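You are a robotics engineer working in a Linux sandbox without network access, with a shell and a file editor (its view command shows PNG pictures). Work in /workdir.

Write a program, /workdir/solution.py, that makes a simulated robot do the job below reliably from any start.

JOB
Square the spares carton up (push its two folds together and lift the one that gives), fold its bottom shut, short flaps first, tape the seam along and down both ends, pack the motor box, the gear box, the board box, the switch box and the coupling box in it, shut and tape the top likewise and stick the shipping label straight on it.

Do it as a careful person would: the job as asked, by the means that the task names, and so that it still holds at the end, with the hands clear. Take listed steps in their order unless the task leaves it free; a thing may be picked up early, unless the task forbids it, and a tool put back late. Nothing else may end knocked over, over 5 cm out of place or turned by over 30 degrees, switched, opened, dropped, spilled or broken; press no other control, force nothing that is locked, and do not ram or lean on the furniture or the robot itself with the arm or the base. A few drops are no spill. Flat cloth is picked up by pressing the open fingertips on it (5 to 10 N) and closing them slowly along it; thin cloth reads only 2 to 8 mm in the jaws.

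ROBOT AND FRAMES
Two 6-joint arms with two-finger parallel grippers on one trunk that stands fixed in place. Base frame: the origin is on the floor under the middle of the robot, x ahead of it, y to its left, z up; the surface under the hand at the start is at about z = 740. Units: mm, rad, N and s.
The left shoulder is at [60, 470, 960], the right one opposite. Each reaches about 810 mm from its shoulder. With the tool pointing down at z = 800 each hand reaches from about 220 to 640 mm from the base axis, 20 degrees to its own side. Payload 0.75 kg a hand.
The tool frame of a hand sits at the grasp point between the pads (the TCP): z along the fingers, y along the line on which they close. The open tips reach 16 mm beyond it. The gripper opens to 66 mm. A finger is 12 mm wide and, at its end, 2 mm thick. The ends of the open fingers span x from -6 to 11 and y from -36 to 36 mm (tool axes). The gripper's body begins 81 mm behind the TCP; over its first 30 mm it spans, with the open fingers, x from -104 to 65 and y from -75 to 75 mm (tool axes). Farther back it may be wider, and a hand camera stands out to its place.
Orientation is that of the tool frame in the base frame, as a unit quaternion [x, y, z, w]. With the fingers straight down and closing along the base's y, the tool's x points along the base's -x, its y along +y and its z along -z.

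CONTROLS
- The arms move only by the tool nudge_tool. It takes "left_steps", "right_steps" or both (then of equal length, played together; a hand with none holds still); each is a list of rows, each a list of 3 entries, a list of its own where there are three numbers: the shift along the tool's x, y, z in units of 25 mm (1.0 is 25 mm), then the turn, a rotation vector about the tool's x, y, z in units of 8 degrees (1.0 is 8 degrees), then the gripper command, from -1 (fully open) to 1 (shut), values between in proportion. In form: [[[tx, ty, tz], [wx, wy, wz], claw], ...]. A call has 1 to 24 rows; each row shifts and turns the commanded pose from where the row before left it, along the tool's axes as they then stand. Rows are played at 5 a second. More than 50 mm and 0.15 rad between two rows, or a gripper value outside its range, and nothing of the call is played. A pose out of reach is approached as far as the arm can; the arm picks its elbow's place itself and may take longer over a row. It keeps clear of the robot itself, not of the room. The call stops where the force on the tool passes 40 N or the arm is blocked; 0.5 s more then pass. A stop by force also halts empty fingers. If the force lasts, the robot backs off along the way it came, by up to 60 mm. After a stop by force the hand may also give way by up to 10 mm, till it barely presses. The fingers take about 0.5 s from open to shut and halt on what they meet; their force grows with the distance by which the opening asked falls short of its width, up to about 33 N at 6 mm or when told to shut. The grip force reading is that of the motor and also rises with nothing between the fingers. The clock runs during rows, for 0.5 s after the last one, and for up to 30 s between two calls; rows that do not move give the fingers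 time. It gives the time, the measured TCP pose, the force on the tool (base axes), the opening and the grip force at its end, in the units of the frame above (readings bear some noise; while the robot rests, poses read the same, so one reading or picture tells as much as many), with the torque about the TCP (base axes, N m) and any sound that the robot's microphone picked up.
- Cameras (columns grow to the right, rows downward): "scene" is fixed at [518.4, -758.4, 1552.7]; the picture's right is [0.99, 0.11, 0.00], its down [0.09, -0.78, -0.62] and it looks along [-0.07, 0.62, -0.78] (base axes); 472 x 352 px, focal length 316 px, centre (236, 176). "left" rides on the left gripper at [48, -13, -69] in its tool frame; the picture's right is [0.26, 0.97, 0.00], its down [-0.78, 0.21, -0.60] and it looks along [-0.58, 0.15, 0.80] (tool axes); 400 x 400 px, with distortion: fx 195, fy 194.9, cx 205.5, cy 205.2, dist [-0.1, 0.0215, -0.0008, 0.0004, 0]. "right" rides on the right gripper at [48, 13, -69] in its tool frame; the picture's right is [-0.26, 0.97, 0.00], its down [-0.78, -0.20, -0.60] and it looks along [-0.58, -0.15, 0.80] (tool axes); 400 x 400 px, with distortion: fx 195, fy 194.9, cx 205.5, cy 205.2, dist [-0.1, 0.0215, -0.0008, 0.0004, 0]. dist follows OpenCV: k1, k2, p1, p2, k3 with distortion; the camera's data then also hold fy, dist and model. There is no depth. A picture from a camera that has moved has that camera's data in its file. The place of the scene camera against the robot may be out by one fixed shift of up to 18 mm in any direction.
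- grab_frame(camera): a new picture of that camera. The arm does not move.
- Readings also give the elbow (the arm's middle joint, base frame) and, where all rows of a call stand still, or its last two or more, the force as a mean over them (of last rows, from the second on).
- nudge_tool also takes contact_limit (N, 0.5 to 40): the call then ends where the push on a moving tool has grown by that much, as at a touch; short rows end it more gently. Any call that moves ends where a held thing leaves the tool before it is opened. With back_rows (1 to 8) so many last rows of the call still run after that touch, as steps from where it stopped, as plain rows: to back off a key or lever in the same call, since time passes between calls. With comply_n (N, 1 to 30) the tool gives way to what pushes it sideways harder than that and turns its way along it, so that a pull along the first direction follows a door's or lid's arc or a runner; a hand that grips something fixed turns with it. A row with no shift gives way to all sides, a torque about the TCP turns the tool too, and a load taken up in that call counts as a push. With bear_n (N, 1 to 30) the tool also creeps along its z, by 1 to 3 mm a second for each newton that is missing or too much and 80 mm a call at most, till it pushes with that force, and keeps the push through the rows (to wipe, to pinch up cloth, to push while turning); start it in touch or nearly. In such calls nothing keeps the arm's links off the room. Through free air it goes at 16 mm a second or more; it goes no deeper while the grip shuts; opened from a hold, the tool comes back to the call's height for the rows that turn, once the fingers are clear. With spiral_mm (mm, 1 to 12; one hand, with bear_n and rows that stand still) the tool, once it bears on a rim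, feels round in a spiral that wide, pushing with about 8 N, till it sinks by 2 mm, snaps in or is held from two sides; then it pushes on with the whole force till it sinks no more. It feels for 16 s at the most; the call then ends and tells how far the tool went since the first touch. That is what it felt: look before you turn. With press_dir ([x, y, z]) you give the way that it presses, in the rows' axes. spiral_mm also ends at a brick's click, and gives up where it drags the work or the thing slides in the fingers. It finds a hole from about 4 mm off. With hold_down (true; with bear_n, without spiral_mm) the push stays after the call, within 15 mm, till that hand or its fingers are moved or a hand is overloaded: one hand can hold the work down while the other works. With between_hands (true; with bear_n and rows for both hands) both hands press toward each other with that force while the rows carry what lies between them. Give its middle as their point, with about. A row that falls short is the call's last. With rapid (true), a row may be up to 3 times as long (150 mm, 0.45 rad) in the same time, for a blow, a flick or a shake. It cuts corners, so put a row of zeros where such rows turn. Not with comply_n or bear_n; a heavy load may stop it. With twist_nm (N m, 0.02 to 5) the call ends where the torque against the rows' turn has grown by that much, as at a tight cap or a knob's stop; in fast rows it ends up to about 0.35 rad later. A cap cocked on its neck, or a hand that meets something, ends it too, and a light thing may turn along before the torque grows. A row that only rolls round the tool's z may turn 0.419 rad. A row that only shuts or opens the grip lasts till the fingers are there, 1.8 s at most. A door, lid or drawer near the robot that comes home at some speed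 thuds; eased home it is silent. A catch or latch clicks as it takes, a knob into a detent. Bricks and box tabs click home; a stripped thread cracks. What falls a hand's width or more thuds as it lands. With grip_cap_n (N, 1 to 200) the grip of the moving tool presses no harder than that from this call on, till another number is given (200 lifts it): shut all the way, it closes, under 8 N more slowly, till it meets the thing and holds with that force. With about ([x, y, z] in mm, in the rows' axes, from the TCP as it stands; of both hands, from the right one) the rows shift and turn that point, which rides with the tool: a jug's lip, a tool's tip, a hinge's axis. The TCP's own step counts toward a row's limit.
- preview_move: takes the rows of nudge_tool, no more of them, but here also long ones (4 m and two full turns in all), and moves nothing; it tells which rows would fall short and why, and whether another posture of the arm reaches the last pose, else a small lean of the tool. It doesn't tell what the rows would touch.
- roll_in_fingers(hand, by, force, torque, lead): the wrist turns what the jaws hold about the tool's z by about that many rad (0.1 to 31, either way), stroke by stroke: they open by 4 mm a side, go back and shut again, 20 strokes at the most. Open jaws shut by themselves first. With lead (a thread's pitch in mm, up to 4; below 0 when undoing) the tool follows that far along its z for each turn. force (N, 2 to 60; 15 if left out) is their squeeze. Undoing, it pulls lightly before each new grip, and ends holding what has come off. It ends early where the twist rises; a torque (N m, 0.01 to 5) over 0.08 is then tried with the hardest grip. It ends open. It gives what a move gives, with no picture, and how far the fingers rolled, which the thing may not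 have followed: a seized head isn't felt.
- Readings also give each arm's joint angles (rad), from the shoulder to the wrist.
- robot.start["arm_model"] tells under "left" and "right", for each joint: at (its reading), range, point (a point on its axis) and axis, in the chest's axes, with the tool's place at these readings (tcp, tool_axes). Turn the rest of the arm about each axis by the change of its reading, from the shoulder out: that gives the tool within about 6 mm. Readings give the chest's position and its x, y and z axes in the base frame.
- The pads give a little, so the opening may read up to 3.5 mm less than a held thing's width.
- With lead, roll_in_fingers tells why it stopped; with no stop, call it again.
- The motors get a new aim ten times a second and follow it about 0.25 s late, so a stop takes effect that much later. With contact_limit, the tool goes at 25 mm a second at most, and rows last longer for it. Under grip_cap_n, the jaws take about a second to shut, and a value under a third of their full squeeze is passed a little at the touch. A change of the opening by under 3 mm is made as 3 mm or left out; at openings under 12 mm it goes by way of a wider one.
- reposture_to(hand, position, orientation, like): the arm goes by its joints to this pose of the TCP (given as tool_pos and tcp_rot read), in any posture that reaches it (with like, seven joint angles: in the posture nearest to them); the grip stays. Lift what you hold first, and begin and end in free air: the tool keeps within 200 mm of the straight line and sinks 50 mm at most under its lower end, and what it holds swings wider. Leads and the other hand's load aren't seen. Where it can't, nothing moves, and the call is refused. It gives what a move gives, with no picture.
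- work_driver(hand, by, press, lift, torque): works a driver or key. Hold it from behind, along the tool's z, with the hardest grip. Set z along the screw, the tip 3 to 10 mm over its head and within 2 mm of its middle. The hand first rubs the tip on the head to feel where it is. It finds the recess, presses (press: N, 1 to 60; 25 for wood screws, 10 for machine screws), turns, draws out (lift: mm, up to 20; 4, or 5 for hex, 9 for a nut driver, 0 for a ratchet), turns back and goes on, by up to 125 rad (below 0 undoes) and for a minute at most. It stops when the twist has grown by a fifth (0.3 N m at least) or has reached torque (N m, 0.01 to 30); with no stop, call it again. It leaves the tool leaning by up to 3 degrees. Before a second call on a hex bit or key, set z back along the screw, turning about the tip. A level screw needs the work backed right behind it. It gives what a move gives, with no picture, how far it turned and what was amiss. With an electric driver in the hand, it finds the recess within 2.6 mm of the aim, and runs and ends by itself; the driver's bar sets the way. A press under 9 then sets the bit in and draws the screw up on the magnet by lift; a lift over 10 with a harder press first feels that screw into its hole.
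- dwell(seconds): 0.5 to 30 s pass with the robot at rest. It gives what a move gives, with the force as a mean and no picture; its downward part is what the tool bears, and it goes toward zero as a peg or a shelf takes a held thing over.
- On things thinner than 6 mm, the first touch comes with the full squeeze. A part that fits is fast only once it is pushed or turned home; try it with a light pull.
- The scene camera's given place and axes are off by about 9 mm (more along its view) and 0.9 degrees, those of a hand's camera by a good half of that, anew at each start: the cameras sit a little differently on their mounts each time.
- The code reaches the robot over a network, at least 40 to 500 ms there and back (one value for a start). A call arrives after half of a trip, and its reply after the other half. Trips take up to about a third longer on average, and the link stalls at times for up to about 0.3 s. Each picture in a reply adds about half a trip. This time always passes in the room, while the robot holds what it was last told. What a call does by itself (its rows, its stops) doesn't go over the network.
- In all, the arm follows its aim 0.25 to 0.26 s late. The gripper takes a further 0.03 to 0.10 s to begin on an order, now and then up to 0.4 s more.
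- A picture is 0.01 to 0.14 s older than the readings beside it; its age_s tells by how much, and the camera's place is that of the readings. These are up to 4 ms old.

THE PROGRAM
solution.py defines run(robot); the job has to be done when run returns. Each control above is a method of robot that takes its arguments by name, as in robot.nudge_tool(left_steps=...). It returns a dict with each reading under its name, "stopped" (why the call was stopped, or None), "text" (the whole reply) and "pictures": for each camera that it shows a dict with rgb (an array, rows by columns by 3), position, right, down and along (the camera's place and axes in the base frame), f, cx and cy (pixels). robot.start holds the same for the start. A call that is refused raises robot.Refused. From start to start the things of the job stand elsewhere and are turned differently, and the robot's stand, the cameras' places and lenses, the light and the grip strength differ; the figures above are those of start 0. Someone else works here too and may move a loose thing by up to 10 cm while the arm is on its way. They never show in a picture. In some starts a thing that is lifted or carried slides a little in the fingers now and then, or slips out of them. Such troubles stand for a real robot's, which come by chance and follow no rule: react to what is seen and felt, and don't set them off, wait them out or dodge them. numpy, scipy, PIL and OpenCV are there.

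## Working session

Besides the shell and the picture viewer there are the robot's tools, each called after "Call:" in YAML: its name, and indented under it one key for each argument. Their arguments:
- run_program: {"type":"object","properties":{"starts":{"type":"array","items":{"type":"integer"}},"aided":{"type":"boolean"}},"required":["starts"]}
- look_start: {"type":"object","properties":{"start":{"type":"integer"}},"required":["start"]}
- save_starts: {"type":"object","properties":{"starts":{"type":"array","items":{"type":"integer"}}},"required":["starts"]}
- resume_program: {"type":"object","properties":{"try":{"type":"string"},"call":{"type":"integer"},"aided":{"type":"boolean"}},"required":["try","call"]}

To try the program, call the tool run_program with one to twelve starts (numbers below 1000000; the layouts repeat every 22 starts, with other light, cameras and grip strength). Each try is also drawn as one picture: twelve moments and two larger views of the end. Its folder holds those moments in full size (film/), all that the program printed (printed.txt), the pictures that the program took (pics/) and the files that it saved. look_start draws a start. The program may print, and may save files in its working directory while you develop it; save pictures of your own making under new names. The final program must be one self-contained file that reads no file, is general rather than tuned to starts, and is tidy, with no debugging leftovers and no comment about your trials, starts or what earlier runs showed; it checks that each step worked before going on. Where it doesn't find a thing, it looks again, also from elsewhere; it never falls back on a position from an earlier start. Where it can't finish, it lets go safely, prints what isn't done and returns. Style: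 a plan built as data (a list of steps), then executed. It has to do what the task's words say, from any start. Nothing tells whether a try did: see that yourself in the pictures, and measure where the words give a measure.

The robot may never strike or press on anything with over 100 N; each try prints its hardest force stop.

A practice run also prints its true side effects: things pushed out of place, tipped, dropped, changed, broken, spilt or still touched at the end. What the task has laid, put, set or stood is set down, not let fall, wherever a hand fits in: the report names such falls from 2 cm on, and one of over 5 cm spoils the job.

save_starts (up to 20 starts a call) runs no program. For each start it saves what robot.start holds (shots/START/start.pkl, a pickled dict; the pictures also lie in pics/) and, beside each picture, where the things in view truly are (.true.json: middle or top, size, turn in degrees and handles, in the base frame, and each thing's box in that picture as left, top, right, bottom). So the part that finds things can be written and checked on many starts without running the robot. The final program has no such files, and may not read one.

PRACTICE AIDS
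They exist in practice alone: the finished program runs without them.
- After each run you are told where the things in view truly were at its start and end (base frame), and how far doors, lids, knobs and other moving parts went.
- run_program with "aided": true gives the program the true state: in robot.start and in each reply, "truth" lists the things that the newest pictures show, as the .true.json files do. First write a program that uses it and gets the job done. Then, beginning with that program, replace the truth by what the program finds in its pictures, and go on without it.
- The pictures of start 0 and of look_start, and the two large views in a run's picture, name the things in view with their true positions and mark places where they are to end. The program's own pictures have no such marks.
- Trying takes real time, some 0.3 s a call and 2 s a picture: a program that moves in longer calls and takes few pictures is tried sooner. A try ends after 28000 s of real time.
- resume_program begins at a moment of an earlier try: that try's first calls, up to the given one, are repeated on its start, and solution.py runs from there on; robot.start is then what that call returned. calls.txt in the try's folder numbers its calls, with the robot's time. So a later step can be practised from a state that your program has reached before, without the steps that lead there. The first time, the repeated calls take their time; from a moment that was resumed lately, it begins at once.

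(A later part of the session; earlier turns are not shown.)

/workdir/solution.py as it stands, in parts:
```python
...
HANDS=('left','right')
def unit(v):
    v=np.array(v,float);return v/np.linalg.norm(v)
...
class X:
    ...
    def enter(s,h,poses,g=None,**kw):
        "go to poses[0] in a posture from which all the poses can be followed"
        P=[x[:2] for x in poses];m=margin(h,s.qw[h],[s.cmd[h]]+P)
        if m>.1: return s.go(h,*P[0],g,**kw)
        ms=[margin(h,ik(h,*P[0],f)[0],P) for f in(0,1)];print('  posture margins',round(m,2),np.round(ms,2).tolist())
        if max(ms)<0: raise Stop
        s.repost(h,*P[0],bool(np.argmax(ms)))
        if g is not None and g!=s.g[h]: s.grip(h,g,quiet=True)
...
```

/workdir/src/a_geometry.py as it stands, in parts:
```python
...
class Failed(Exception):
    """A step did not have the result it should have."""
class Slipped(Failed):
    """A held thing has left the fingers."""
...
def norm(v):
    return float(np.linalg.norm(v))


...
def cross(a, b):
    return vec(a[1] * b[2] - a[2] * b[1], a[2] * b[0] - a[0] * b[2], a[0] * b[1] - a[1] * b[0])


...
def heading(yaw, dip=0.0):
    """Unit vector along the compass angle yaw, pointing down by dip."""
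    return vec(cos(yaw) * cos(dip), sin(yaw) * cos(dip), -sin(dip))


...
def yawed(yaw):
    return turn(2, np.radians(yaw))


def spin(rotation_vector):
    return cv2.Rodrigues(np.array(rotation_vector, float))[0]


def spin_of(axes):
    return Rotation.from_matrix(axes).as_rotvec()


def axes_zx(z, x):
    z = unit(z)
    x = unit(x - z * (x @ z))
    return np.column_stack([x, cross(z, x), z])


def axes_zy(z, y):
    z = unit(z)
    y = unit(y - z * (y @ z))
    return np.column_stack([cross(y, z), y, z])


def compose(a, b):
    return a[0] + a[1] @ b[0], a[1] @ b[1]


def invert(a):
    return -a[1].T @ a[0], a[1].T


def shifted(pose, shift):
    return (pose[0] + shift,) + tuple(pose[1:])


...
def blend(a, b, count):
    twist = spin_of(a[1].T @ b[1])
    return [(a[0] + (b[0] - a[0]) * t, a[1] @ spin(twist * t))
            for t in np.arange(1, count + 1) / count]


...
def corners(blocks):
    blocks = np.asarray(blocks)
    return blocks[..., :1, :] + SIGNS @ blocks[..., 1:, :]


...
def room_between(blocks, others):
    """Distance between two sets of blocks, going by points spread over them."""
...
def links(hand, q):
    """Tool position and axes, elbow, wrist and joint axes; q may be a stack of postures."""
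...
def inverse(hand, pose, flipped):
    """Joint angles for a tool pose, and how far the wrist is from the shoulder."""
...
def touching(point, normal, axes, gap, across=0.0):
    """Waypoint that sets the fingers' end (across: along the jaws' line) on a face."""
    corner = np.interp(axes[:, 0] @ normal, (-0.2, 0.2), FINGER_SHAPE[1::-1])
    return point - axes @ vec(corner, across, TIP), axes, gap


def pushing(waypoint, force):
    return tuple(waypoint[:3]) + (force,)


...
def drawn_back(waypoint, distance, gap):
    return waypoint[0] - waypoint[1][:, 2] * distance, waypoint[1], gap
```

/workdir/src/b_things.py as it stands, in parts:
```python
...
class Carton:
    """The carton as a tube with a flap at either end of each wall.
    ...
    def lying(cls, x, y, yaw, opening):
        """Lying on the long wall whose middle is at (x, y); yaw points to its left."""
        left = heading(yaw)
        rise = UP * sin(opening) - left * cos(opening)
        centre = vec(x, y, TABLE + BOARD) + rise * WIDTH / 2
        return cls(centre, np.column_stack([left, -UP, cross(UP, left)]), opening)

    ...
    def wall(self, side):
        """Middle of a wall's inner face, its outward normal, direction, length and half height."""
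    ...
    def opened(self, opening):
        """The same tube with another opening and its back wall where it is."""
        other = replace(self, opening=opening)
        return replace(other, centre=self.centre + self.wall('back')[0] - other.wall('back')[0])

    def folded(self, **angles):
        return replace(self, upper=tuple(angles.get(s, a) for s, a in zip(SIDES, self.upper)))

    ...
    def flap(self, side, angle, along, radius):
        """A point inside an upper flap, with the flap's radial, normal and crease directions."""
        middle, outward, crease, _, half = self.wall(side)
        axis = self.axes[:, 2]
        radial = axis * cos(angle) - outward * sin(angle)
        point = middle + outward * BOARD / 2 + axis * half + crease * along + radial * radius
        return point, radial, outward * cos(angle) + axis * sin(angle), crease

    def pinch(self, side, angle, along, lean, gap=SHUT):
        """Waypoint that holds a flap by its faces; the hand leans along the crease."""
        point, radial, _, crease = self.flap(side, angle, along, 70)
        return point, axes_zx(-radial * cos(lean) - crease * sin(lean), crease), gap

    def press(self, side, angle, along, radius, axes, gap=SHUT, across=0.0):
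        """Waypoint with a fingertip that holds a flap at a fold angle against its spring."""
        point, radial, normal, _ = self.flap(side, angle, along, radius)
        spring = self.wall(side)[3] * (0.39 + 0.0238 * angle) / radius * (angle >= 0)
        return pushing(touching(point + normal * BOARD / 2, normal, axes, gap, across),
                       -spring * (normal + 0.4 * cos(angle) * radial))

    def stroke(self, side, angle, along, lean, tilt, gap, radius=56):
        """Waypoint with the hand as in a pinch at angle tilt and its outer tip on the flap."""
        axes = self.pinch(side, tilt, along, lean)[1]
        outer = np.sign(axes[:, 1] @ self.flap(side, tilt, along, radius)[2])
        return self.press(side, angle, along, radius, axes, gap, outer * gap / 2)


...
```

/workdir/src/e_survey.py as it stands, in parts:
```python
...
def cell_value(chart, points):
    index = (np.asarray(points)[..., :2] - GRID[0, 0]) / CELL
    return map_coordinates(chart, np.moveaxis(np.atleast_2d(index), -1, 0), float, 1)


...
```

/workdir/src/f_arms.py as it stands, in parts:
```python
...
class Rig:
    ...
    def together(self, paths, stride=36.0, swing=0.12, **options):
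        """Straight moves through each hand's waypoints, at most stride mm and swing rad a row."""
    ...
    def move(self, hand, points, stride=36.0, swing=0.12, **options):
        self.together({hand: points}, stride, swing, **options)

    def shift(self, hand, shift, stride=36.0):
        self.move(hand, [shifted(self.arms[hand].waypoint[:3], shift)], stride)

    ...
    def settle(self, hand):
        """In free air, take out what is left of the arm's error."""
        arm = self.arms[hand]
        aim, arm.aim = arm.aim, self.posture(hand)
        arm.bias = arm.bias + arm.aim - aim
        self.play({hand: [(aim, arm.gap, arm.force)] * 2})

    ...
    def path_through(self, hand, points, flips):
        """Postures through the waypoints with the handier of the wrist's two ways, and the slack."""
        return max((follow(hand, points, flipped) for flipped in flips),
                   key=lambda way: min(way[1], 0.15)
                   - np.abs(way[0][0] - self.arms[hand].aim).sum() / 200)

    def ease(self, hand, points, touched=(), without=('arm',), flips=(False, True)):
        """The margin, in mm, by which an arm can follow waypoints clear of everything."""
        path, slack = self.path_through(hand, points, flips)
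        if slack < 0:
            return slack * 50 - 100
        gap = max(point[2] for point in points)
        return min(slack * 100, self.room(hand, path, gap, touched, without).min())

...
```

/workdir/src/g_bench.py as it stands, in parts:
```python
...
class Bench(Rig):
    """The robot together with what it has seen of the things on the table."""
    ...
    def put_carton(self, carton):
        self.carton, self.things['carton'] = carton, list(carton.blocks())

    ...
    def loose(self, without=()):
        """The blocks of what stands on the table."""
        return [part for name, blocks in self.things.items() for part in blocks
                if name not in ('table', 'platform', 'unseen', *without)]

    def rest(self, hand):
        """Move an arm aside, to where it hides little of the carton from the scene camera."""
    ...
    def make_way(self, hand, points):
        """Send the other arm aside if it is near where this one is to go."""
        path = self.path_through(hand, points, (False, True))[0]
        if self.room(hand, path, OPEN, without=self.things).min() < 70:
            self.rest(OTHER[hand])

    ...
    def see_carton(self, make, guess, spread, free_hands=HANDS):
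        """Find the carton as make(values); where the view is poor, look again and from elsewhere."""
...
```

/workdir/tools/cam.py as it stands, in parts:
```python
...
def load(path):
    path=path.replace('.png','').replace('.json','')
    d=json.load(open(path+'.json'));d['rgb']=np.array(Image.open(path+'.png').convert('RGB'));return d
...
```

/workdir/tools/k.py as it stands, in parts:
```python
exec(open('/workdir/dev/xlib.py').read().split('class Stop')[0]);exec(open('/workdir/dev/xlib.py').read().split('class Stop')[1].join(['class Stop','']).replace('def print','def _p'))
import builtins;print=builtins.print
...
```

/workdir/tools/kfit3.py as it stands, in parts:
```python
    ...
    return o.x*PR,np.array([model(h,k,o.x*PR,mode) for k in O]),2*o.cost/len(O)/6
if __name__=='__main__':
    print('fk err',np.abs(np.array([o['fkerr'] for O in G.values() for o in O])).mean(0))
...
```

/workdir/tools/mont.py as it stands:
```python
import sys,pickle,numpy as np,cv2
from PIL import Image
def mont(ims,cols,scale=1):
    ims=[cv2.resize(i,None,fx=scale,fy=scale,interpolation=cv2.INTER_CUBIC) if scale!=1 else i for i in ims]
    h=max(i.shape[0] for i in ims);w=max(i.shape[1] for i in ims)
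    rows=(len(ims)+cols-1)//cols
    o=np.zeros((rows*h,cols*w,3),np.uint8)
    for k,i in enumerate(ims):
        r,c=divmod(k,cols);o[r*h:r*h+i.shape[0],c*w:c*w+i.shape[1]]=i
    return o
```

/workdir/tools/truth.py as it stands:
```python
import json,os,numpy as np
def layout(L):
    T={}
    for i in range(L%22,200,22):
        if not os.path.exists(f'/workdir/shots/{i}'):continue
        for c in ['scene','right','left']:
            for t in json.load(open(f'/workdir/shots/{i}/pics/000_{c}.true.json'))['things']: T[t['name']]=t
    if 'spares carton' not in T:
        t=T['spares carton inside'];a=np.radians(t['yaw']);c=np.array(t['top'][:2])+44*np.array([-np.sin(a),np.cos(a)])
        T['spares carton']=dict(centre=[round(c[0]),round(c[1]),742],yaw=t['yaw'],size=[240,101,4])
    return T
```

```bash
cd /workdir; cat > src/j_erect.py <<'E'


# ------------------------------------------------ steps: squaring the carton

def lying_place(carton):
    return vec(*carton.wall('front')[0][:2], carton.yaw)


def see_lying(bench, free_hands=HANDS, doubt=(8, 8, 3, 8)):
    """Find the lying carton anew; gives by how much it is off where it was thought to be."""
    before = lying_place(bench.carton)
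    bench.see_carton(lambda v: Carton.lying(*v[:3], max(v[3], FLAT_OPENING)),
                     (*before, bench.carton.opening), doubt, free_hands)
    return norm((lying_place(bench.carton) - before) * (1, 1, 4))


def squaring_ways(carton):
    """Each hand's waypoints to close in on the two folds, squeeze them and raise the right one."""
    left, yaw = carton.axes[:, 0], carton.yaw
    origin = vec(*lying_place(carton)[:2], TABLE)

    def stop(clear, above, force, dip=50):
        axes = axes_zy(heading(yaw + 180, dip), left)
        point = origin + left * (LENGTH / 2 + BOARD + clear) + UP * above
        return point - axes[:, 2] * TIP, axes, SHUT, -left * force - UP * min(force, 3)

    def lift(opening, clear, above, force):
        axes = axes_zy(heading(yaw + 180, 86), left)
        fold = LENGTH / 2 + 3 + WIDTH * cos(opening)
        point = origin - left * (fold + clear) + UP * (max(WIDTH * sin(opening) - 4, 3) + above)
        return point - axes[:, 2] * TIP, axes, SHUT, left * force

    first = carton.opening
    openings = [first] + [a for a in (14, 25, 35, 50, 60, 70, 80, 91) if a > first + 4]
    forces = np.interp(openings, (14, 25, 35, 50, 70), (15, 10, 6, 3.5, 1.3))
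    return {'left': [stop(14, 70, 0), stop(14, 12, 0), stop(11, -1, 0), stop(2, -1, 0.5)]
            + [stop(0, -1, force, 50 - a / 20) for a, force in zip(openings, forces)],
            'right': [lift(first, 14, 70, 0), lift(first, 14, 12, 0), lift(first, 12, 0, 0),
                      lift(first, 2, 0, 0)]
            + [lift(a, 0, 0, force) for a, force in zip(openings, forces)]}


def tipping(lying, standing, clearance):
    """The tube on its way from lying to standing."""
    stages = []
    for centre, axes in [(lying.centre, lying.axes)] + blend((lying.centre, lying.axes),
                                                             (standing.centre, standing.axes), 6):
        tube = Carton(centre, axes)
        tube.centre = centre + UP * (TABLE + clearance - corners(tube.blocks())[..., 2].min())
        stages.append(tube)
    return stages + [standing]


def back_flap_grip(carton, gap=SHUT):
    return carton.pinch('back', 0, 72, 45, gap)


def standing_way(bench, lying):
    """The left hand's waypoints to pinch the squared tube's top flap and stand it on the site."""
    obstacles = bench.loose(['carton']) + [PLATFORM]
    standing = Carton.standing(*bench.site)
    for clearance in (25, 55, 90):
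        stages = tipping(lying, standing, clearance)
        room = min(room_between(tube.opened(opening).blocks(), obstacles)
                   for tube in stages[1:-1] for opening in (90, 60))
        if room > 15:
            break
    grip = back_flap_grip(lying, OPEN)
    return [drawn_back(grip, 70, OPEN), grip] + [back_flap_grip(tube) for tube in stages], room


def erecting_ease(bench, carton, floor):
    """The margin by which the lying carton can be squared and stood up; floor cuts it short."""
    blocks = carton.blocks()
    on_table = cell_value(bench.depth, corners(blocks[:4]).reshape(-1, 3)).min() + 10
    ease = min(on_table, room_between(blocks, bench.loose(['carton']) + [PLATFORM]))
    for hand, way in squaring_ways(carton).items():
        if ease > floor:
            ease = min(ease, bench.ease(hand, way, (), ('arm', 'carton', 'table')))
    if ease > floor:
        way, room = standing_way(bench, Carton.lying(*lying_place(carton), 90))
        ease = min(ease, room, bench.ease('left', way, (), ('arm', 'carton')))
    return ease


def sliding_way(carton, goal):
    """The right hand's waypoints to press on the flat carton and slide it to a place."""
    start = lying_place(carton)
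    drag = 4 * unit(np.r_[goal[:2] - start[:2], 1e-3])

    def on_top(place, above, force):
        axes = axes_zy(-UP, heading(place[2]))
        point = vec(*place[:2], TABLE + 10 + above) - heading(place[2]) * 85
        return point + UP * TIP, axes, OPEN, force

    down = -UP * 10
    return [on_top(start, 60, 0 * down), on_top(start, 6, 0 * down), on_top(start, 0, down),
            on_top(start, 0, down + drag), on_top(goal, 0, down + drag), on_top(goal, 0, down),
            on_top(goal, 6, 0 * down), on_top(goal, 60, 0 * down)]


def squaring_place(bench):
    """The nearest place to which the flat carton can slide and where both hands can work on it."""
    start, obstacles = lying_place(bench.carton), bench.loose(['carton'])
    least = min(room_between(bench.carton.blocks(), obstacles), 12) - 3
    places = np.array(list(itertools.product(range(340, 521, 20), range(-300, -99, 20),
                                             range(80, 126, 9))), float)
    places = places[np.argsort(np.linalg.norm((places - start) * (1, 1, 3), axis=1))]
    for margin, place in itertools.product((18, 8), places):
        if (erecting_ease(bench, Carton.lying(*place, FLAT_OPENING), margin) > margin
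                and bench.ease('right', sliding_way(bench.carton, place), (),
                               ('arm', 'carton', 'table')) > 3
                and all(room_between(Carton.lying(*between, FLAT_OPENING).blocks(), obstacles)
                        > least for between in np.linspace(start, place, 6)[1:-1])):
            return place
    raise Failed('no place to square the carton')


def slide_carton(bench):
    """Bring the flat carton within reach of both hands."""
    for _ in range(4):
        see_lying(bench)
        if erecting_ease(bench, bench.carton, 3) > 3:
            return
        goal = squaring_place(bench)
        way = sliding_way(bench.carton, goal)
        bench.make_way('right', way)
        bench.enter('right', way)
        if see_lying(bench, ()) < 15:
            bench.move('right', way[1:4], 12)
            bench.move('right', way[4:], 12, 0.04)
            bench.put_carton(Carton.lying(*goal, FLAT_OPENING))
    raise Failed('the flat carton does not slide to where it can be squared')


def square_carton(bench):
    """Push the two folds together and lift the right one till the walls stand square."""
    slide_carton(bench)
    for hand, way in squaring_ways(bench.carton).items():
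        bench.make_way(hand, way)
        bench.enter(hand, way)
    if see_lying(bench, ()) > 25:
        raise Failed('the carton has been moved')
    ways = squaring_ways(bench.carton)
    bench.together({hand: way[1:2] for hand, way in ways.items()}, 15)
    for hand in HANDS:
        bench.settle(hand)
    bench.together({hand: way[2:5] for hand, way in ways.items()}, 4)
    bench.together({hand: way[5:6] for hand, way in ways.items()}, 4)
    if bench.lag('right') @ bench.carton.axes[:, 0] > 22:
        raise Failed('the fold did not rise')
    bench.together({hand: way[6:] for hand, way in ways.items()}, 8)
    left = bench.carton.axes[:, 0]
    bench.put_carton(Carton.lying(*lying_place(bench.carton), 90))
    bench.shift('left', left * 30 + UP * 30, 12)
    bench.shift('left', left * 30 + UP * 70)
    see_lying(bench, ())
    if abs(bench.carton.opening - 90) > 12:
        raise Failed('the carton is not square')


def pinch_flap(bench, hand, grip):
    bench.move(hand, [grip], 15)
    bench.grip(hand, SHUT)
    if not 1 < bench.gap(hand) < 6.5:
        raise Failed('the fingers did not get the flap')


def stand_carton(bench):
    """Take the squared tube by a flap and stand it on the site, its bottom flaps up."""
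    way, left = standing_way(bench, bench.carton)[0], bench.carton.axes[:, 0]
    bench.enter('left', way)
    pinch_flap(bench, 'left', way[1])
    bench.shift('right', UP * 20 - left * 35)
    bench.shift('right', UP * 40 - left * 50)
    bench.rest('right')
    bench.move('left', way[2:-1], 20, 0.08)
    bench.move('left', [pushing(way[-1], -UP * 2)], 6)
    bench.put_carton(Carton.standing(*bench.site).opened(58))
    if bench.gap('left') < 1:
        raise Slipped('the carton is gone from the fingers')
    bench.move('left', [drawn_back(way[-1], 0, OPEN)] * 2 + [drawn_back(way[-1], 90, OPEN)], 15)
    see_standing(bench)


def erect_carton(bench):
    square_carton(bench)
    stand_carton(bench)
E
cat > src/k_closing.py <<'E'


# -------------------------------------------------- steps: folding the flaps

INSET, STRADDLE_LEAN = 36.0, 50.0


def see_standing(bench, free_hands=HANDS, doubt=(8, 8, 4)):
    """Find the standing carton anew; gives by how much it is off where it was thought to be."""
    before = bench.carton
    skews = not any(before.upper + before.lower)
    bench.see_carton(lambda v: replace(before, centre=vec(*v[:2], before.centre[2]),
                                       axes=yawed(v[2]), opening=v[3] if skews else 90.0),
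                     (*before.centre[:2], before.yaw, before.opening), (*doubt, 12), free_hands)
    return np.abs(corners(bench.carton.blocks()) - corners(before.blocks())).max()


def right_flap_way(carton):
    """The right hand pinches its short flap, squares the tube by it, folds it and holds it down."""
    square = carton.opened(90)
    grip = carton.pinch('right', 0, -20, 17, OPEN)
    way = [drawn_back(grip, 60, OPEN), grip]
    way += [carton.opened(opening).pinch('right', 0, -20, 17)
            for opening in np.linspace(carton.opening, 90, 4)[1:]]
    way += [pushing(square.pinch('right', angle, -20, 17), -UP * force)
            for angle, force in ((0, 7), (10, 9), (22, 9), (35, 9), (50, 8))]
    return way + [square.stroke('right', angle, along, lean, tilt, gap)
                  for angle, along, lean, tilt, gap in (
                      (55, -20, 17, 50, 14), (62, -12, 15, 35, 30), (72, 0, 10, 15, 44),
                      (86, 10, 5, 0, 44), (93, 15, 0, -20, 24), (93, 15, 0, -40, SHUT))]


def left_flaps_way(carton):
    """The left hand's inner fingertip folds its short flap; its outer one then folds the back flap.

    The inner tip keeps the short flap down till the long flap has come over it.
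    """
    def straddle(short, roll, share=1.0):
        axes = carton.pinch('back', roll, 0, STRADDLE_LEAN)[1]
        gap = INSET * cos(roll) + 8
        inner = np.sign(axes[:, 1] @ carton.axes[:, 1])
        point = carton.press('left', short, INSET - WIDTH / 2 - 2, 46, axes, gap, inner * gap / 2)
        return pushing(point, point[3] * share)

    start = straddle(-25, 0)
    way = [shifted(start, carton.axes @ vec(15, 0, 70)), start]
    way += [straddle(short, 0) for short in (0, 15, 30, 45, 60, 75, 92)]
    way += [straddle(92, roll, share) for roll, share in ((15, 1), (30, 1), (43, 0.8), (55, 0.5))]
    return way + [carton.stroke('back', angle, 70, 45, tilt, gap, radius)
                  for angle, tilt, gap, radius in (
                      (50, 48, 26, 54), (58, 35, 36, 56), (68, 15, 42, 58), (80, 0, 42, 60),
                      (90, -8, 30, 62), (90, -12, SHUT, 62))]


def front_flap_way(carton):
    """The right hand's fingertip folds the front flap."""
    axes = carton.pinch('front', -30, 0, -25)[1]
    way = [carton.press('front', angle, -50, 70, axes) for angle in (-20, 0, 15, 30, 45, 60, 75, 90)]
    return [shifted(way[0], UP * 70)] + way


def seam_hold(carton):
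    """The left hand's waypoints from holding the back flap to holding both across the seam."""
    def astride(tilt, force):
        return pushing(carton.stroke('back', 90, 70, 50, tilt, 46, 64), -UP * force)
    return [astride(-12, 10), astride(0, 15)]


def shut_flaps(bench):
    """Fold the upper flaps, the short ones first; the left hand is left holding them shut."""
    see_standing(bench)
    hold = back_flap_grip(bench.carton, OPEN)
    way = [drawn_back(hold, 70, OPEN), hold] + left_flaps_way(bench.carton.opened(90))
    bench.make_way('left', way)
    bench.enter('left', way)
    bench.enter('right', right_flap_way(bench.carton))
    if see_standing(bench, ()) > 20:
        raise Failed('the carton has been moved')
    hold, way = back_flap_grip(bench.carton, OPEN), right_flap_way(bench.carton)
    pinch_flap(bench, 'left', hold)
    bench.move('left', [pushing(back_flap_grip(bench.carton), -UP * 6)], 8)
    pinch_flap(bench, 'right', way[1])
    bench.move('right', way[2:5], 10, 0.06)
    bench.move('right', way[5:], 7, 0.07)
    bench.put_carton(bench.carton.opened(90).folded(right=90))
    bench.move('left', [drawn_back(hold, 0, 44)] * 2 + [drawn_back(hold, 85, 44)], 20)
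    see_standing(bench, ())

    way = left_flaps_way(bench.carton)
    bench.move('left', way[:2], 25)
    bench.settle('left')
    bench.move('left', way[2:9], 7)
    bench.move('left', way[9:13], 7, 0.06)
    bench.move('left', way[13:], 7, 0.07)
    bench.put_carton(bench.carton.folded(left=90, back=90))
    bench.move('right', [drawn_back(bench.arms['right'].pose, 60, SHUT)], 15)
    see_standing(bench, ())

    way = front_flap_way(bench.carton)
    bench.enter('right', way)
    bench.move('right', way[1:2], 20)
    bench.move('right', way[2:], 8)
    bench.put_carton(bench.carton.folded(front=90))
    bench.move('left', seam_hold(bench.carton), 7, 0.06)
    bench.shift('right', UP * 20, 8)
    bench.shift('right', UP * 70)
    see_standing(bench, ())
E
cat > src/l_taping.py <<'E'


# ------------------------------------------------------------ steps: taping

GUN_MASS = 0.5
GUN_GRIP = vec(-48, -17, -3), axes_zy(vec(sin(36), 0, -cos(36)), vec(0, 1, 0))
GUN_CARRIED = vec(-48, -17, -3), axes_zy(vec(sin(40), 0, -cos(40)), vec(0, 1, 0))

# The roller's middle along the seam and above it, the gun's slope, the push along and down.
FAR_END = [(-165, 62, 62, 0, 0), (-160, -43, 68, 0, 0), (-144, -53, 73, 0, 0),
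           (-136, -53, 73, 9, 0), (-136, -8, 72, 9, 0), (-133, 3, 68, 8, 4), (-126, 10, 64, 5, 7),
           (-115, 12, 61, 2, 8), (-50, 12, 58, 1, 8)]
SEAM = [(30, 12, 50, 1, 8), (100, 12, 38, 1, 8), (117, 12, 28, 0, 8)]
NEAR_END = [(126, 10, 22, -3, 7), (133, 3, 16, -7, 4), (136, -8, 14, -9, 0), (136, -62, 14, -9, 0)]
CUT = [(150, -62, 20, 0, 0), (165, 20, 35, 0, 0), (150, 75, 50, 0, 0)]


def gun_way(carton, grip, stations):
    """Waypoints that lead the gun's roller through the stations; grip is the tool on the gun."""
    left, front, _ = carton.axes.T
    way = []
    for along, above, slope, push, down in stations:
        axes = np.column_stack([-left * cos(slope) - UP * sin(slope),
                                UP * cos(slope) - left * sin(slope), front])
        pose = carton.at(along, 0, above) - axes @ ROLLER, axes
        way.append(compose(pose, grip) + (SHUT, left * push - UP * down))
    return way


def hold_gun(arm, grip):
    origin, axes = invert(grip)
    balls = np.column_stack([origin + GUN_BALLS[:, :3] @ axes.T, GUN_BALLS[:, 3]])
    arm.hold(balls, GUN_MASS, origin + axes @ ROLL, origin + axes @ ROLLER)


def edge_hold(carton):
    """The left hand's waypoints to hold the carton down beside the gun's way."""
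    toward = heading(carton.yaw + 145, 38)
    axes = axes_zy(toward, cross(toward, UP))
    point = touching(carton.at(70, -62, 0), UP, axes, SHUT)
    return [shifted(point, UP * 35), pushing(point, -UP * 12)]
E
cat > src/m_flip.py <<'E'


# -------------------------------------------- steps: turning the carton over

TURNING_AXIS, TURNING_HEIGHT, SQUEEZE = -78.0, 165.0, 11.0


def turning_ways(carton, site, sense, camera):
    """Each hand's waypoints to squeeze the carton by its short walls and roll it onto the site."""
    start = carton.at(0, 0, TURNING_AXIS)
    end = vec(*site[:2], TABLE - TURNING_AXIS)

    def grips(share, height, clear, force):
        middle = start + (end - start) * share
        middle[2] = middle[2] if height is None else TABLE + height
        left, front, _ = yawed(carton.yaw + (site[2] - carton.yaw) * share).T
        jaws = spin(left * sense * np.radians(12 + 180 * share)) @ front
        dip = 22 * cos(180 * share)
        axes = axes_zy(-left * cos(dip) - cross(left, jaws) * sin(dip), jaws * camera)
        reach = left * (LENGTH / 2 + BOARD + clear)
        pivot = axes_zy(left * cos(40) - UP * sin(40), front * -1)
        return (pushing(touching(middle + reach, left, axes, 60), -left * force),
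                pushing(touching(middle - reach, -left, pivot, SHUT), left * force))

    stages = [grips(0, None, 45, 0), grips(0, None, 4, 0), grips(0, None, 0, SQUEEZE)]
    stages += [grips(share, TURNING_HEIGHT, 0, SQUEEZE) for share in np.linspace(0, 1, 13)]
    stages += [grips(1, None, 0, SQUEEZE), grips(1, None, 4, 0), grips(1, None, 45, 0)]
    return dict(zip(HANDS, map(list, zip(*stages))))
E
cat > src/y_site.py <<'E'


# ------------------------------------------------ steps: choosing the site

def site_jobs(site):
    """The work at a site, the likeliest to fail first: hand, waypoints, whether with the gun."""
    tube, box = Carton.standing(*site), Carton.standing(*site, shut_below=True)
    for carton in (box, tube):
        yield 'right', gun_way(carton, GUN_CARRIED, FAR_END + SEAM + NEAR_END + CUT), True
        yield 'left', ([back_flap_grip(carton)] + left_flaps_way(carton) + seam_hold(carton)
                       + edge_hold(carton)), False
        yield 'right', right_flap_way(carton.opened(58 if carton is tube else 90)), False
        yield 'right', front_flap_way(carton), False


def site_ease(bench, site, floor):
    """The margin by which the carton can be worked on at a site; floor cuts it short."""
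    tube, obstacles = Carton.standing(*site), bench.loose(['carton']) + [PLATFORM]
    ease = min(cell_value(bench.depth, corners(tube.blocks()[:4]).reshape(-1, 3)).min() + 10,
               room_between(tube.blocks(), obstacles) - 15,
               room_between(tube.opened(52).blocks(), obstacles))
    for hand, way, with_gun in site_jobs(site):
        if ease <= floor:
            break
        if with_gun:
            hold_gun(bench.arms[hand], GUN_CARRIED)
        ease = min(ease, bench.ease(hand, way, (), ('arm', 'carton', 'table') + ('gun',) * with_gun))
        bench.arms[hand].hold(NOTHING)
    return ease


def choose_site(bench):
    """Find the place for the standing carton with the most room and reach for all the work."""
    best, site = -150.0, vec(450, -180, 118)
    for scale in np.linspace(1, 0.1, 400):
        other = site + bench.random.normal(size=3) * scale * (40, 40, 10)
        ease = site_ease(bench, other, best)
        if ease > best:
            best, site = ease, other
    if best < -5:
        raise Failed('no room to stand the carton')
    bench.site = site
E
cat > src/z_plan.py <<'E'


# ---------------------------------------------------------------- the plan

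def back_off(bench):
    """Let go of everything and take both hands out of the way."""
    for hand, arm in bench.arms.items():
        try:
            if len(arm.held) and bench.gap(hand) > 5:
                continue
            arm.hold(NOTHING)
            if bench.room(hand, arm.aim, OPEN) < 25:
                here = bench.pose(hand)
                bench.move(hand, [drawn_back(here, 0, max(arm.gap, 30))] * 2
                           + [shifted(drawn_back(here, 70, max(arm.gap, 30)), UP * 30)], 15)
            bench.rest(hand)
        except Failed as trouble:
            print(f'the {hand} hand could not back off: {trouble}')


@dataclass
class Step:
    purpose: str
    action: callable
    arguments: tuple = ()
    tries: int = 3


PLAN = [
    Step('calibrate the arms and cameras', calibrate),
    Step('find the things on the table', survey),
    *[Step('clear the boxes off the work place', park_box)] * len(BOXES),
    Step('choose a site for the carton', choose_site, tries=1),
    Step('square the carton and stand it up', erect_carton),
    Step('fold the bottom shut', shut_flaps, tries=1),
]


def perform(bench, step):
    for _ in range(step.tries):
        try:
            step.action(bench, *step.arguments)
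            return True
        except Failed as trouble:
            print(f'trouble in "{step.purpose}": {trouble}')
            back_off(bench)
    return False


def run(robot):
    bench = Bench(robot)
    for index, step in enumerate(PLAN):
        if not perform(bench, step):
            print('not done:', '; '.join(dict.fromkeys(left.purpose for left in PLAN[index:])))
            return
    print('done')
E
cat > dev/mk.py <<'E'
"python dev/mk.py [experiment.py]: builds solution.py; with an argument, the logging hook and the experiment are appended"
import glob,sys,pickle,os,json
src=''.join(open(f).read() for f in sorted(glob.glob('/workdir/src/*.py')))
if len(sys.argv)>1:
    if not os.path.exists('/workdir/dev/starts.json'):
        json.dump({s:pickle.load(open(f'/workdir/shots/{s}/start.pkl','rb'))['pictures']['scene']['position'] for s in range(80)},open('/workdir/dev/starts.json','w'),default=list)
    src+='\n\nSTARTS='+open('/workdir/dev/starts.json').read()+'\n'+open('/workdir/dev/hook.py').read()+open(sys.argv[1]).read()
compile(src,'solution.py','exec');open('/workdir/solution.py','w').write(src);print(len(src.split('\n')),'lines')
E
cat > dev/hook.py <<'E'
# ---- development hook: logs to log.txt
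import sys as _sys,pickle as _pickle,traceback as _tb,time as _time,json as _json,builtins as _bi
_LOG=[];_N=[0];_B=[None];SNAP=set();START=-1;_TRUTH={}
np.set_printoptions(precision=1,suppress=True,linewidth=200)
def log(*a): _LOG.append(' '.join(str(x) for x in a))
def print(*a): log('PRINT',*a);_bi.print(*[str(x)[:150] for x in a])
def _where():
    f=_sys._getframe(2);out=[]
    while f:
        n=f.f_code.co_name
        if n in('perform','run'): break
        if n not in('call','play','together','move','shift','_call','_look','<listcomp>','_see','inner'): out.append(f'{n}:{f.f_lineno}')
        f=f.f_back
    return out
def _short(n): return n.replace('spares carton','').replace(' bottom flap','B').replace(' top flap','T').replace(' wall','W').strip()
def _truth(reply,what='spares'):
    T=reply.get('truth') or []
    _TRUTH.update({t['name']:t for t in T});out=[]
    for t in sorted(T,key=lambda t:t['name']):
        if what in t['name'] and 'inside' not in t['name']:
            if 'now' in t:
                if abs(t['now'])>1.5: out.append(f"{_short(t['name'])} {t['now']:.0f}")
            else: out.append(f"{_short(t['name'])} {[round(c) for c in t.get('centre',t.get('top',[]))]} y{t.get('yaw')} t{t.get('tilt')}")
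    return '; '.join(out)
class _Proxy:
    def __init__(s,r): s.r=r;s.start=r.start;s.Refused=r.Refused
    def __getattr__(s,n):
        def inner(**k):
            x=getattr(s.r,n)(**k);_N[0]+=1;s.last=x
            for l in x['text'].split('\n'):
                if 'heard' in l: log('   >>',l[:150],'t',x['time'])
            return x
        return inner
_call0=Rig.call
def _call(s,control,hands,**k):
    w=_where()
    try: _call0(s,control,hands,**k)
    except Failed as e:
        log(f'#{_N[0]} STOP {w[:3]} {e}');raise
    if not w[0].startswith(('travel','reposture')):
        log(f"#{_N[0]} t{s.reading['time']:.0f} {' '.join(w[:2])}",*[f"| {h[0]} lag {s.lag(h)} r{np.degrees(norm(spin_of(s.pose(h)[1].T@s.arms[h].pose[1]))):.0f} g{s.gap(h):.1f} F{s.arms[h].force}" for h in hands])
        if any(x.split(':')[0] in SNAP for x in w): snap(s)
Rig.call=_call
def snap(s,what='spares',camera='scene'):
    x=s.robot.grab_frame(camera=camera);log(f'    snap {_N[0]}:',_truth(x,what))
_look0=Rig.look
def _look(s,camera):
    v=_look0(s,camera);_truth(s.robot.last);return v
Rig.look=_look
_see0=Bench.see_carton
def _see(s,make,guess,spread,*a,**k):
    try: v=_see0(s,make,guess,spread,*a,**k)
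    except Failed: log(f'  #{_N[0]} see FAILED guess',vec(*guess),'| truth',_truth(s.robot.last));raise
    c=s.carton;m,o=c.wall('front')[:2];log(f'  #{_N[0]} see',vec(*guess),'->',v,'front',m+o*2,'| truth',_truth(s.robot.last));return v
Bench.see_carton=_see
_perform0=perform
def perform(bench,step):
    _B[0]=bench;t=_time.process_time();log(f"== {step.purpose} {step.arguments} call {_N[0]} t{bench.reading['time']:.0f}")
    ok=_perform0(bench,step);log(f'   cpu {_time.process_time()-t:.0f} site',bench.site)
    state={k:v for k,v in bench.__dict__.items() if k not in('robot','reading','arms','calibration','carton')}
    state.update(arms={h:a.__dict__ for h,a in bench.arms.items()},calibration=bench.calibration.__dict__,carton=bench.carton and bench.carton.__dict__,truth=dict(_TRUTH))
    _pickle.dump(state,open(f'state{_N[0]:04d}.pkl','wb'));return ok
_run0=run
def experiment(start): pass
def run(robot):
    global START
    p=vec(*robot.start['pictures']['scene']['position']) if 'scene' in robot.start.get('pictures',{}) else vec(0,0,0)
    START=next((int(s) for s,q in STARTS.items() if norm(p-q)<.01),-1);log('START',START);experiment(START)
    try: _run0(_Proxy(robot))
    except Exception: log(_tb.format_exc());_bi.print(_tb.format_exc()[-600:])
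    finally: open('log.txt','w').write('\n'.join(_LOG)+'\n')
E
cat > /tmp/t2.py <<'E'
import sys;sys.path.insert(0,'/workdir/dev')
from lib import *
from truth import layout
ALL=pickle.load(open('/tmp/all.pkl','rb'))
class R: pass
def bench(st):
    r=R();r.start=pickle.load(open(f'/workdir/shots/{st}/start.pkl','rb'));b=Bench(r);b.__dict__.update(copy.deepcopy(ALL[st]));b.things.pop('unseen',None)
    for n in BOXES: b.things.pop(n,None)
    c=layout(st)['spares carton'];b.put_carton(Carton.lying(*c['centre'][:2],c['yaw']+180,2));return b
def detail(b,site):
    out=[]
    for hand,way,g in site_jobs(site):
        if g: hold_gun(b.arms[hand],GUN_CARRIED)
        path,slack=b.path_through(hand,way,(False,True));out.append('%s%s %.2f/%.0f'%(hand[0],'F' if path[0,4]<0 else '',slack,b.room(hand,path,44,(),('arm','carton','table')+('gun',)*g).min()));b.arms[hand].hold(NOTHING)
    return ' | '.join(out)
if __name__=='__main__':
  for st in ALL:
    b=bench(st);t=time.time()
    try: choose_site(b)
    except Failed as e: print(st,e,detail(b,vec(460,-170,120)));continue
    print(st,b.site,'%.0f'%site_ease(b,b.site,-999),'%.1fs'%(time.time()-t),detail(b,b.site));t=time.time()
    e=erecting_ease(b,b.carton,-999)
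    try: p=squaring_place(b) if e<3 else None
    except Failed as x: p=x
    print('    flat',lying_place(b.carton),'ease %.0f'%e,p,'%.1fs'%(time.time()-t))
E
python /tmp/t2.py
```

```text
0 no room to stand the carton rF -0.27/2 | l 0.05/40 | r 0.50/90 | r 0.51/113 | rF -0.27/55 | l 0.03/99 | r 0.62/90 | r 0.67/115
2 no room to stand the carton rF -0.27/2 | l 0.05/96 | r 0.50/106 | r 0.51/113 | rF -0.27/55 | l 0.03/99 | r 0.62/108 | r 0.67/115
5 no room to stand the carton rF -0.27/2 | l 0.05/59 | r 0.50/85 | r 0.51/113 | rF -0.27/55 | l 0.03/99 | r 0.62/85 | r 0.67/115
10 no room to stand the carton rF -0.27/2 | l 0.05/88 | r 0.50/83 | r 0.51/113 | rF -0.27/55 | l 0.03/99 | r 0.62/84 | r 0.67/115
12 no room to stand the carton rF -0.27/2 | l 0.05/24 | r 0.50/80 | r 0.51/113 | rF -0.27/55 | l 0.03/99 | r 0.62/108 | r 0.67/115
15 no room to stand the carton rF -0.27/2 | l 0.05/51 | r 0.50/52 | r 0.51/113 | rF -0.27/55 | l 0.03/88 | r 0.62/52 | r 0.67/115
16 no room to stand the carton rF -0.27/2 | l 0.05/97 | r 0.50/106 | r 0.51/113 | rF -0.27/55 | l 0.03/99 | r 0.62/108 | r 0.67/115
21 no room to stand the carton rF -0.27/2 | l 0.05/63 | r 0.50/106 | r 0.51/113 | rF -0.27/55 | l 0.03/99 | r 0.62/108 | r 0.67/115
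```

```bash
cd /workdir; cat > /tmp/t3.py <<'E'
exec(open('/tmp/t2.py').read().split("if __name__")[0])
np.set_printoptions(precision=2)
def tab(hand,way,fl):
    for i,w in enumerate(way):
        q,s=inverse(hand,w,fl);print(i,q,'%.0f'%s,links(hand,q)[3].round())
site=vec(460,-170,120);c=Carton.standing(*site)
tab('right',gun_way(c,GUN_CARRIED,FAR_END+SEAM+NEAR_END+CUT),True)
tab('left',[back_flap_grip(c)]+left_flaps_way(c)+seam_hold(c)+edge_hold(c),False)
E
python /tmp/t3.py
```

```text
0 [ 0.57 -0.04  1.53  2.65 -0.79 -0.  ] 477 [ 353. -284. 1287.]
1 [ 0.49 -0.02  1.82  2.66 -0.48  0.12] 418 [ 366. -307. 1193.]
2 [ 0.46 -0.01  1.82  2.82 -0.45  0.02] 416 [ 372. -317. 1190.]
3 [ 0.48 -0.02  1.83  2.79 -0.46  0.06] 416 [ 368. -310. 1190.]
4 [ 0.5  -0.04  1.71  2.82 -0.6   0.  ] 442 [ 365. -305. 1234.]
5 [ 0.57 -0.04  1.69  2.67 -0.65  0.11] 445 [ 353. -284. 1239.]
6 [ 0.65 -0.03  1.68  2.52 -0.7   0.22] 447 [ 338. -260. 1239.]
7 [ 0.72 -0.02  1.68  2.4  -0.74  0.32] 448 [ 325. -236. 1235.]
8 [ 0.93  0.06  1.6   2.24 -0.91  0.51] 463 [ 285. -167. 1228.]
9 [ 1.18  0.28  1.38  2.09 -1.17  0.61] 503 [ 226.  -64. 1206.]
10 [ 1.37  0.61  0.98  1.98 -1.43  0.51] 560 [ 165.   41. 1163.]
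11 [ 1.43  0.83  0.74  1.88 -1.55  0.38] 584 [ 139.   86. 1120.]
12 [ 1.46  0.98  0.55  1.81 -1.6   0.27] 596 [ 126.  108. 1089.]
13 [ 1.48  1.22  0.2   1.74 -1.66  0.08] 606 [ 115.  126. 1052.]
14 [ 1.48  1.26  0.2   1.72 -1.66  0.09] 609 [ 112.  130. 1030.]
15 [ 1.48  1.3   0.28  1.73 -1.64  0.22] 605 [112. 133. 976.]
16 [ 1.49  1.3   0.2   1.79 -1.65  0.21] 608 [ 111.  132. 1007.]
17 [ 1.46  1.04  0.2   1.94 -1.66  0.17] 614 [ 126.   99. 1156.]
18 [ 1.37  0.79  0.28  2.13 -1.63  0.2 ] 605 [ 166.   40. 1269.]
0 [-0.84  0.78  0.77 -0.2   0.83  0.28] 581 [ 429.   58. 1139.]
1 [-0.82  0.3   1.46 -0.34  0.55  0.44] 490 [ 361.  148. 1172.]
2 [-0.83  0.42  1.52 -0.47  0.38  0.58] 477 [ 368.  135. 1102.]
3 [-0.84  0.47  1.42 -0.4   0.42  0.5 ] 497 [ 378.  118. 1107.]
4 [-0.84  0.51  1.35 -0.37  0.44  0.47] 508 [ 384.  108. 1106.]
5 [-0.85  0.55  1.29 -0.35  0.46  0.45] 518 [ 390.   97. 1103.]
6 [-0.85  0.61  1.21 -0.32  0.49  0.41] 530 [ 397.   85. 1101.]
7 [-0.86  0.65  1.16 -0.31  0.49  0.4 ] 538 [ 402.   77. 1094.]
8 [-0.86  0.68  1.14 -0.32  0.48  0.41] 540 [ 404.   73. 1083.]
9 [-0.86  0.7   1.15 -0.33  0.45  0.43] 539 [ 405.   71. 1069.]
10 [-0.93  0.68  1.19  0.2   0.39  0.09] 533 [ 372.   51. 1070.]
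11 [-1.01  0.68  1.22  0.81  0.41 -0.32] 528 [ 338.   32. 1060.]
12 [-1.06  0.7   1.24  1.22  0.5  -0.57] 525 [ 311.   17. 1042.]
13 [-1.11  0.74  1.26  1.51  0.61 -0.7 ] 523 [ 290.    4. 1019.]
14 [-1.14  0.75  1.09  1.13  0.71 -0.41] 546 [ 283.  -18. 1059.]
15 [-1.12  0.74  1.05  0.82  0.67 -0.29] 552 [ 295.  -15. 1079.]
16 [-1.05  0.71  1.02  0.32  0.63 -0.07] 555 [ 328.    4. 1099.]
17 [-0.98  0.72  1.01 -0.08  0.63  0.11] 556 [ 358.   21. 1099.]
18 [-0.94  0.73  1.02 -0.3   0.63  0.22] 556 [ 380.   34. 1089.]
19 [-0.89  0.75  1.   -0.43  0.66  0.31] 558 [ 402.   47. 1085.]
20 [-0.94  0.69  1.14 -0.48  0.49  0.34] 540 [ 372.   44. 1077.]
21 [-1.    0.68  1.16 -0.09  0.43  0.12] 537 [ 345.   29. 1075.]
22 [-0.72  0.93  0.62 -0.79  1.1  -2.01] 593 [ 493.   90. 1098.]
23 [-0.72  0.94  0.72 -0.84  1.03 -1.92] 586 [ 493.   90. 1063.]
```

```bash
cd /workdir; python - <<'E'
def sub(f,a,b):
    s=open(f).read();assert s.count(a)==1,(f,a,s.count(a));open(f,'w').write(s.replace(a,b))
sub('src/l_taping.py',"CUT = [(150, -62, 20, 0, 0), (165, 20, 35, 0, 0), (150, 75, 50, 0, 0)]","CUT = [(143, -62, 15, 0, 0), (143, 0, 24, 0, 0), (120, 50, 42, 0, 0), (70, 75, 52, 0, 0)]")
sub('src/l_taping.py',"axes = axes_zy(toward, cross(toward, UP))","axes = axes_zx(toward, cross(toward, UP))")
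sub('src/y_site.py',"""        yield 'left', ([back_flap_grip(carton)] + left_flaps_way(carton) + seam_hold(carton)
                       + edge_hold(carton)), False
""","""        yield 'left', seam_hold(carton) + edge_hold(carton), False
        yield 'left', [back_flap_grip(carton)] + left_flaps_way(carton), False
""")
E
python /tmp/t2.py; python /tmp/t3.py | tail -3
```

```text
0 no room to stand the carton rF -0.27/2 | l 0.08/68 | l 0.05/101 | r 0.50/90 | r 0.51/113 | rF -0.19/55 | l 0.11/99 | l 0.23/104 | r 0.62/90 | r 0.67/115
2 no room to stand the carton rF -0.27/2 | l 0.08/97 | l 0.05/101 | r 0.50/106 | r 0.51/113 | rF -0.19/55 | l 0.11/99 | l 0.23/104 | r 0.62/108 | r 0.67/115
5 no room to stand the carton rF -0.27/2 | l 0.08/69 | l 0.05/101 | r 0.50/85 | r 0.51/113 | rF -0.19/55 | l 0.11/99 | l 0.23/104 | r 0.62/85 | r 0.67/115
10 no room to stand the carton rF -0.27/2 | l 0.08/97 | l 0.05/92 | r 0.50/83 | r 0.51/113 | rF -0.19/55 | l 0.11/99 | l 0.23/104 | r 0.62/84 | r 0.67/115
12 no room to stand the carton rF -0.27/2 | l 0.08/8 | l 0.05/24 | r 0.50/80 | r 0.51/113 | rF -0.19/55 | l 0.11/94 | l 0.23/104 | r 0.62/108 | r 0.67/115
15 no room to stand the carton rF -0.27/2 | l 0.08/57 | l 0.05/101 | r 0.50/52 | r 0.51/113 | rF -0.19/55 | l 0.11/57 | l 0.23/104 | r 0.62/52 | r 0.67/115
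16 no room to stand the carton rF -0.27/2 | l 0.08/97 | l 0.05/101 | r 0.50/106 | r 0.51/113 | rF -0.19/55 | l 0.11/99 | l 0.23/104 | r 0.62/108 | r 0.67/115
21 no room to stand the carton rF -0.27/2 | l 0.08/71 | l 0.05/67 | r 0.50/106 | r 0.51/113 | rF -0.19/55 | l 0.11/99 | l 0.23/104 | r 0.62/108 | r 0.67/115
21 [-1.    0.68  1.16 -0.09  0.43  0.12] 537 [ 345.   29. 1075.]
22 [-0.72  0.95  0.59 -0.79  1.11 -0.45] 595 [ 497.   91. 1097.]
23 [-0.72  0.95  0.69 -0.83  1.04 -0.36] 587 [ 497.   91. 1062.]
```

```bash
cd /workdir; python - <<'E'
def sub(f,a,b):
    s=open(f).read();assert s.count(a)==1,(f,a,s.count(a));open(f,'w').write(s.replace(a,b))
sub('src/f_arms.py',"            return slack * 50 - 100\n","            return slack * 100\n")
E
cat > /tmp/t4.py <<'E'
exec(open('/tmp/t2.py').read().split("if __name__")[0])
b=bench(2)
for n in('feeder','leaflet','gun'): b.things.pop(n)
for P in(105,115,125,135,145):
  print('P',P)
  for x in(400,430,460,490,520):
    print(x,' ; '.join('%d: '%y+' '.join(s.split()[1] for s in np.array(detail(b,vec(x,y,P)).split(' | '))[[0,1,2]]) for y in(-240,-210,-180,-150,-120)))
E
python /tmp/t4.py
```

```text
P 105
400 -240: -0.52/4 -0.93/88 -0.27/92 ; -210: -1.11/6 -0.50/88 -0.29/98 ; -180: -1.71/9 -0.09/91 -1.79/102 ; -150: -2.30/11 0.15/96 -5.71/104 ; -120: -2.89/13 0.16/99 -8.61/106
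430 -240: -0.61/21 -1.34/88 -0.64/89 ; -210: -1.20/19 -0.93/88 -0.19/92 ; -180: -1.79/18 -0.53/88 -1.21/99 ; -150: -2.38/18 -0.15/89 -3.35/102 ; -120: -2.97/18 0.12/95 -9.70/104
460 -240: -0.73/29 -1.78/88 -1.03/88 ; -210: -1.32/31 -1.38/88 -0.59/89 ; -180: -1.90/34 -0.99/88 -0.73/92 ; -150: -2.49/35 -0.62/88 -4.05/99 ; -120: -3.07/33 -0.27/88 -8.16/102
490 -240: -0.88/35 -2.22/88 -1.43/88 ; -210: -1.46/36 -1.83/88 -1.01/88 ; -180: -2.03/37 -1.46/88 -0.82/89 ; -150: -2.61/38 -1.11/88 -2.98/92 ; -120: -3.20/39 -0.77/88 -9.19/98
520 -240: -1.05/46 -2.68/88 -1.85/86 ; -210: -1.62/44 -2.30/88 -1.44/88 ; -180: -2.19/43 -1.94/88 -1.04/88 ; -150: -2.77/43 -1.60/88 -1.71/89 ; -120: -3.34/43 -1.27/88 -7.05/92
P 115
400 -240: 0.02/-22 -0.13/90 0.07/92 ; -210: -0.12/-22 0.10/96 0.05/92 ; -180: -0.60/-23 0.02/99 -0.40/92 ; -150: -1.20/-24 -0.03/102 -1.53/92 ; -120: -1.80/-24 -0.05/103 -6.94/92
430 -240: -0.01/1 -0.53/88 -0.13/92 ; -210: -0.15/1 -0.11/91 0.11/100 ; -180: -0.63/3 0.08/96 -0.18/102 ; -150: -1.23/4 0.03/99 -1.20/104 ; -120: -1.83/2 0.01/101 -4.03/106
460 -240: -0.01/11 -0.95/88 -0.49/89 ; -210: -0.21/11 -0.54/88 -0.04/95 ; -180: -0.69/11 -0.14/89 0.05/100 ; -150: -1.29/12 0.10/95 -0.54/103 ; -120: -1.88/13 0.07/98 -1.97/105
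490 -240: -0.00/29 -1.38/88 -0.88/88 ; -210: -0.27/26 -0.98/88 -0.43/91 ; -180: -0.78/29 -0.60/88 -0.01/96 ; -150: -1.37/30 -0.24/88 -0.40/100 ; -120: -1.96/29 0.08/94 -1.70/103
520 -240: -0.01/33 -1.83/88 -1.27/86 ; -210: -0.31/27 -1.44/88 -0.85/88 ; -180: -0.90/29 -1.07/88 -0.43/92 ; -150: -1.48/32 -0.72/88 -0.04/95 ; -120: -2.06/34 -0.39/88 -0.72/100
P 125
400 -240: -10.51/-37 0.17/98 0.02/79 ; -210: -0.22/-37 0.07/100 -0.05/79 ; -180: -0.02/-37 -0.00/100 -0.10/79 ; -150: -0.12/-37 -0.87/100 -3.99/79 ; -120: -0.60/-35 -2.46/100 -5.95/79
430 -240: -10.56/-37 0.11/95 -0.05/89 ; -210: -11.23/-37 0.13/98 -0.04/92 ; -180: -0.02/-37 0.05/101 -0.09/92 ; -150: -0.11/-37 -0.09/103 -0.88/92 ; -120: -0.58/-35 -1.29/105 -2.96/92
460 -240: -10.58/-14 -0.23/88 -0.25/88 ; -210: -10.66/-14 0.12/95 0.00/96 ; -180: -0.00/-14 0.10/98 -0.04/100 ; -150: -0.11/-14 0.03/101 -0.27/102 ; -120: -0.59/-15 -0.36/103 -0.85/104
490 -240: -10.74/7 -0.64/88 -0.48/84 ; -210: -10.73/7 -0.23/88 0.00/93 ; -180: -10.87/7 0.11/95 0.02/98 ; -150: -0.14/7 0.08/98 0.00/101 ; -120: -0.62/8 0.00/100 -0.54/103
520 -240: -10.76/22 -1.07/88 -0.83/75 ; -210: -10.87/22 -0.67/88 -0.38/88 ; -180: -10.88/22 -0.28/88 0.05/96 ; -150: -0.20/22 0.07/94 0.06/100 ; -120: -0.69/24 0.07/97 -0.01/102
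P 135
400 -240: -10.39/-37 0.21/87 -0.46/65 ; -210: -10.55/-37 0.16/87 0.07/67 ; -180: -10.55/-37 0.08/87 0.11/67 ; -150: -10.64/-37 0.02/87 0.05/67 ; -120: -0.01/-37 -0.03/87 -0.02/67
430 -240: -10.46/-37 0.15/96 -0.60/68 ; -210: -10.52/-37 0.18/100 -0.02/80 ; -180: -10.69/-37 0.08/103 0.08/80 ; -150: -10.69/-37 0.01/105 0.04/80 ; -120: -10.83/-37 -0.06/107 -0.01/80
460 -240: -10.60/-37 0.05/94 -0.77/74 ; -210: -10.68/-37 0.21/99 -0.19/88 ; -180: -10.68/-37 0.11/102 0.05/94 ; -150: -10.81/-37 0.02/104 0.01/95 ; -120: -10.81/-37 -0.06/105 -0.03/95
490 -240: -10.66/-29 -0.20/88 -0.96/74 ; -210: -10.67/-29 0.17/97 -0.39/83 ; -180: -10.74/-29 0.15/100 0.03/94 ; -150: -10.82/-29 0.06/102 -0.02/99 ; -120: -10.92/-29 -0.02/104 -0.07/102
520 -240: -10.77/1 -0.48/88 -1.17/74 ; -210: -10.80/1 -0.02/92 -0.62/74 ; -180: -10.85/1 0.17/97 -0.07/90 ; -150: -10.97/1 0.11/100 -0.03/97 ; -120: -10.94/1 0.04/102 -0.09/100
P 145
400 -240: -10.37/-37 0.03/72 -1.15/50 ; -210: -10.46/-37 0.04/72 -0.56/55 ; -180: -10.54/-37 0.04/72 0.02/57 ; -150: -10.65/-37 0.02/72 0.19/57 ; -120: -10.66/-37 -0.09/72 0.13/57
430 -240: -10.37/-37 -0.13/88 -1.27/67 ; -210: -10.48/-37 0.10/98 -0.69/66 ; -180: -10.61/-37 0.09/99 -0.10/75 ; -150: -10.64/-37 0.08/99 0.18/75 ; -120: -10.73/-37 0.03/99 0.12/75
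460 -240: -10.10/-37 -0.33/88 -1.42/69 ; -210: -10.50/-37 0.14/96 -0.84/70 ; -180: -10.70/-37 0.15/100 -0.26/82 ; -150: -10.75/-37 0.14/103 0.13/85 ; -120: -10.77/-37 0.09/105 0.12/85
490 -240: -10.07/-37 -0.55/88 -1.58/75 ; -210: -10.34/-37 0.00/93 -1.01/74 ; -180: -10.62/-37 0.22/98 -0.45/84 ; -150: -10.81/-37 0.18/102 0.07/94 ; -120: -10.88/-37 0.10/104 0.14/98
520 -240: -10.07/-31 -0.79/88 -1.78/75 ; -210: -10.50/-31 -0.25/88 -1.22/74 ; -180: -10.55/-31 0.15/96 -0.66/74 ; -150: -10.73/-31 0.20/100 -0.10/89 ; -120: -10.92/-31 0.11/103 0.12/97
```

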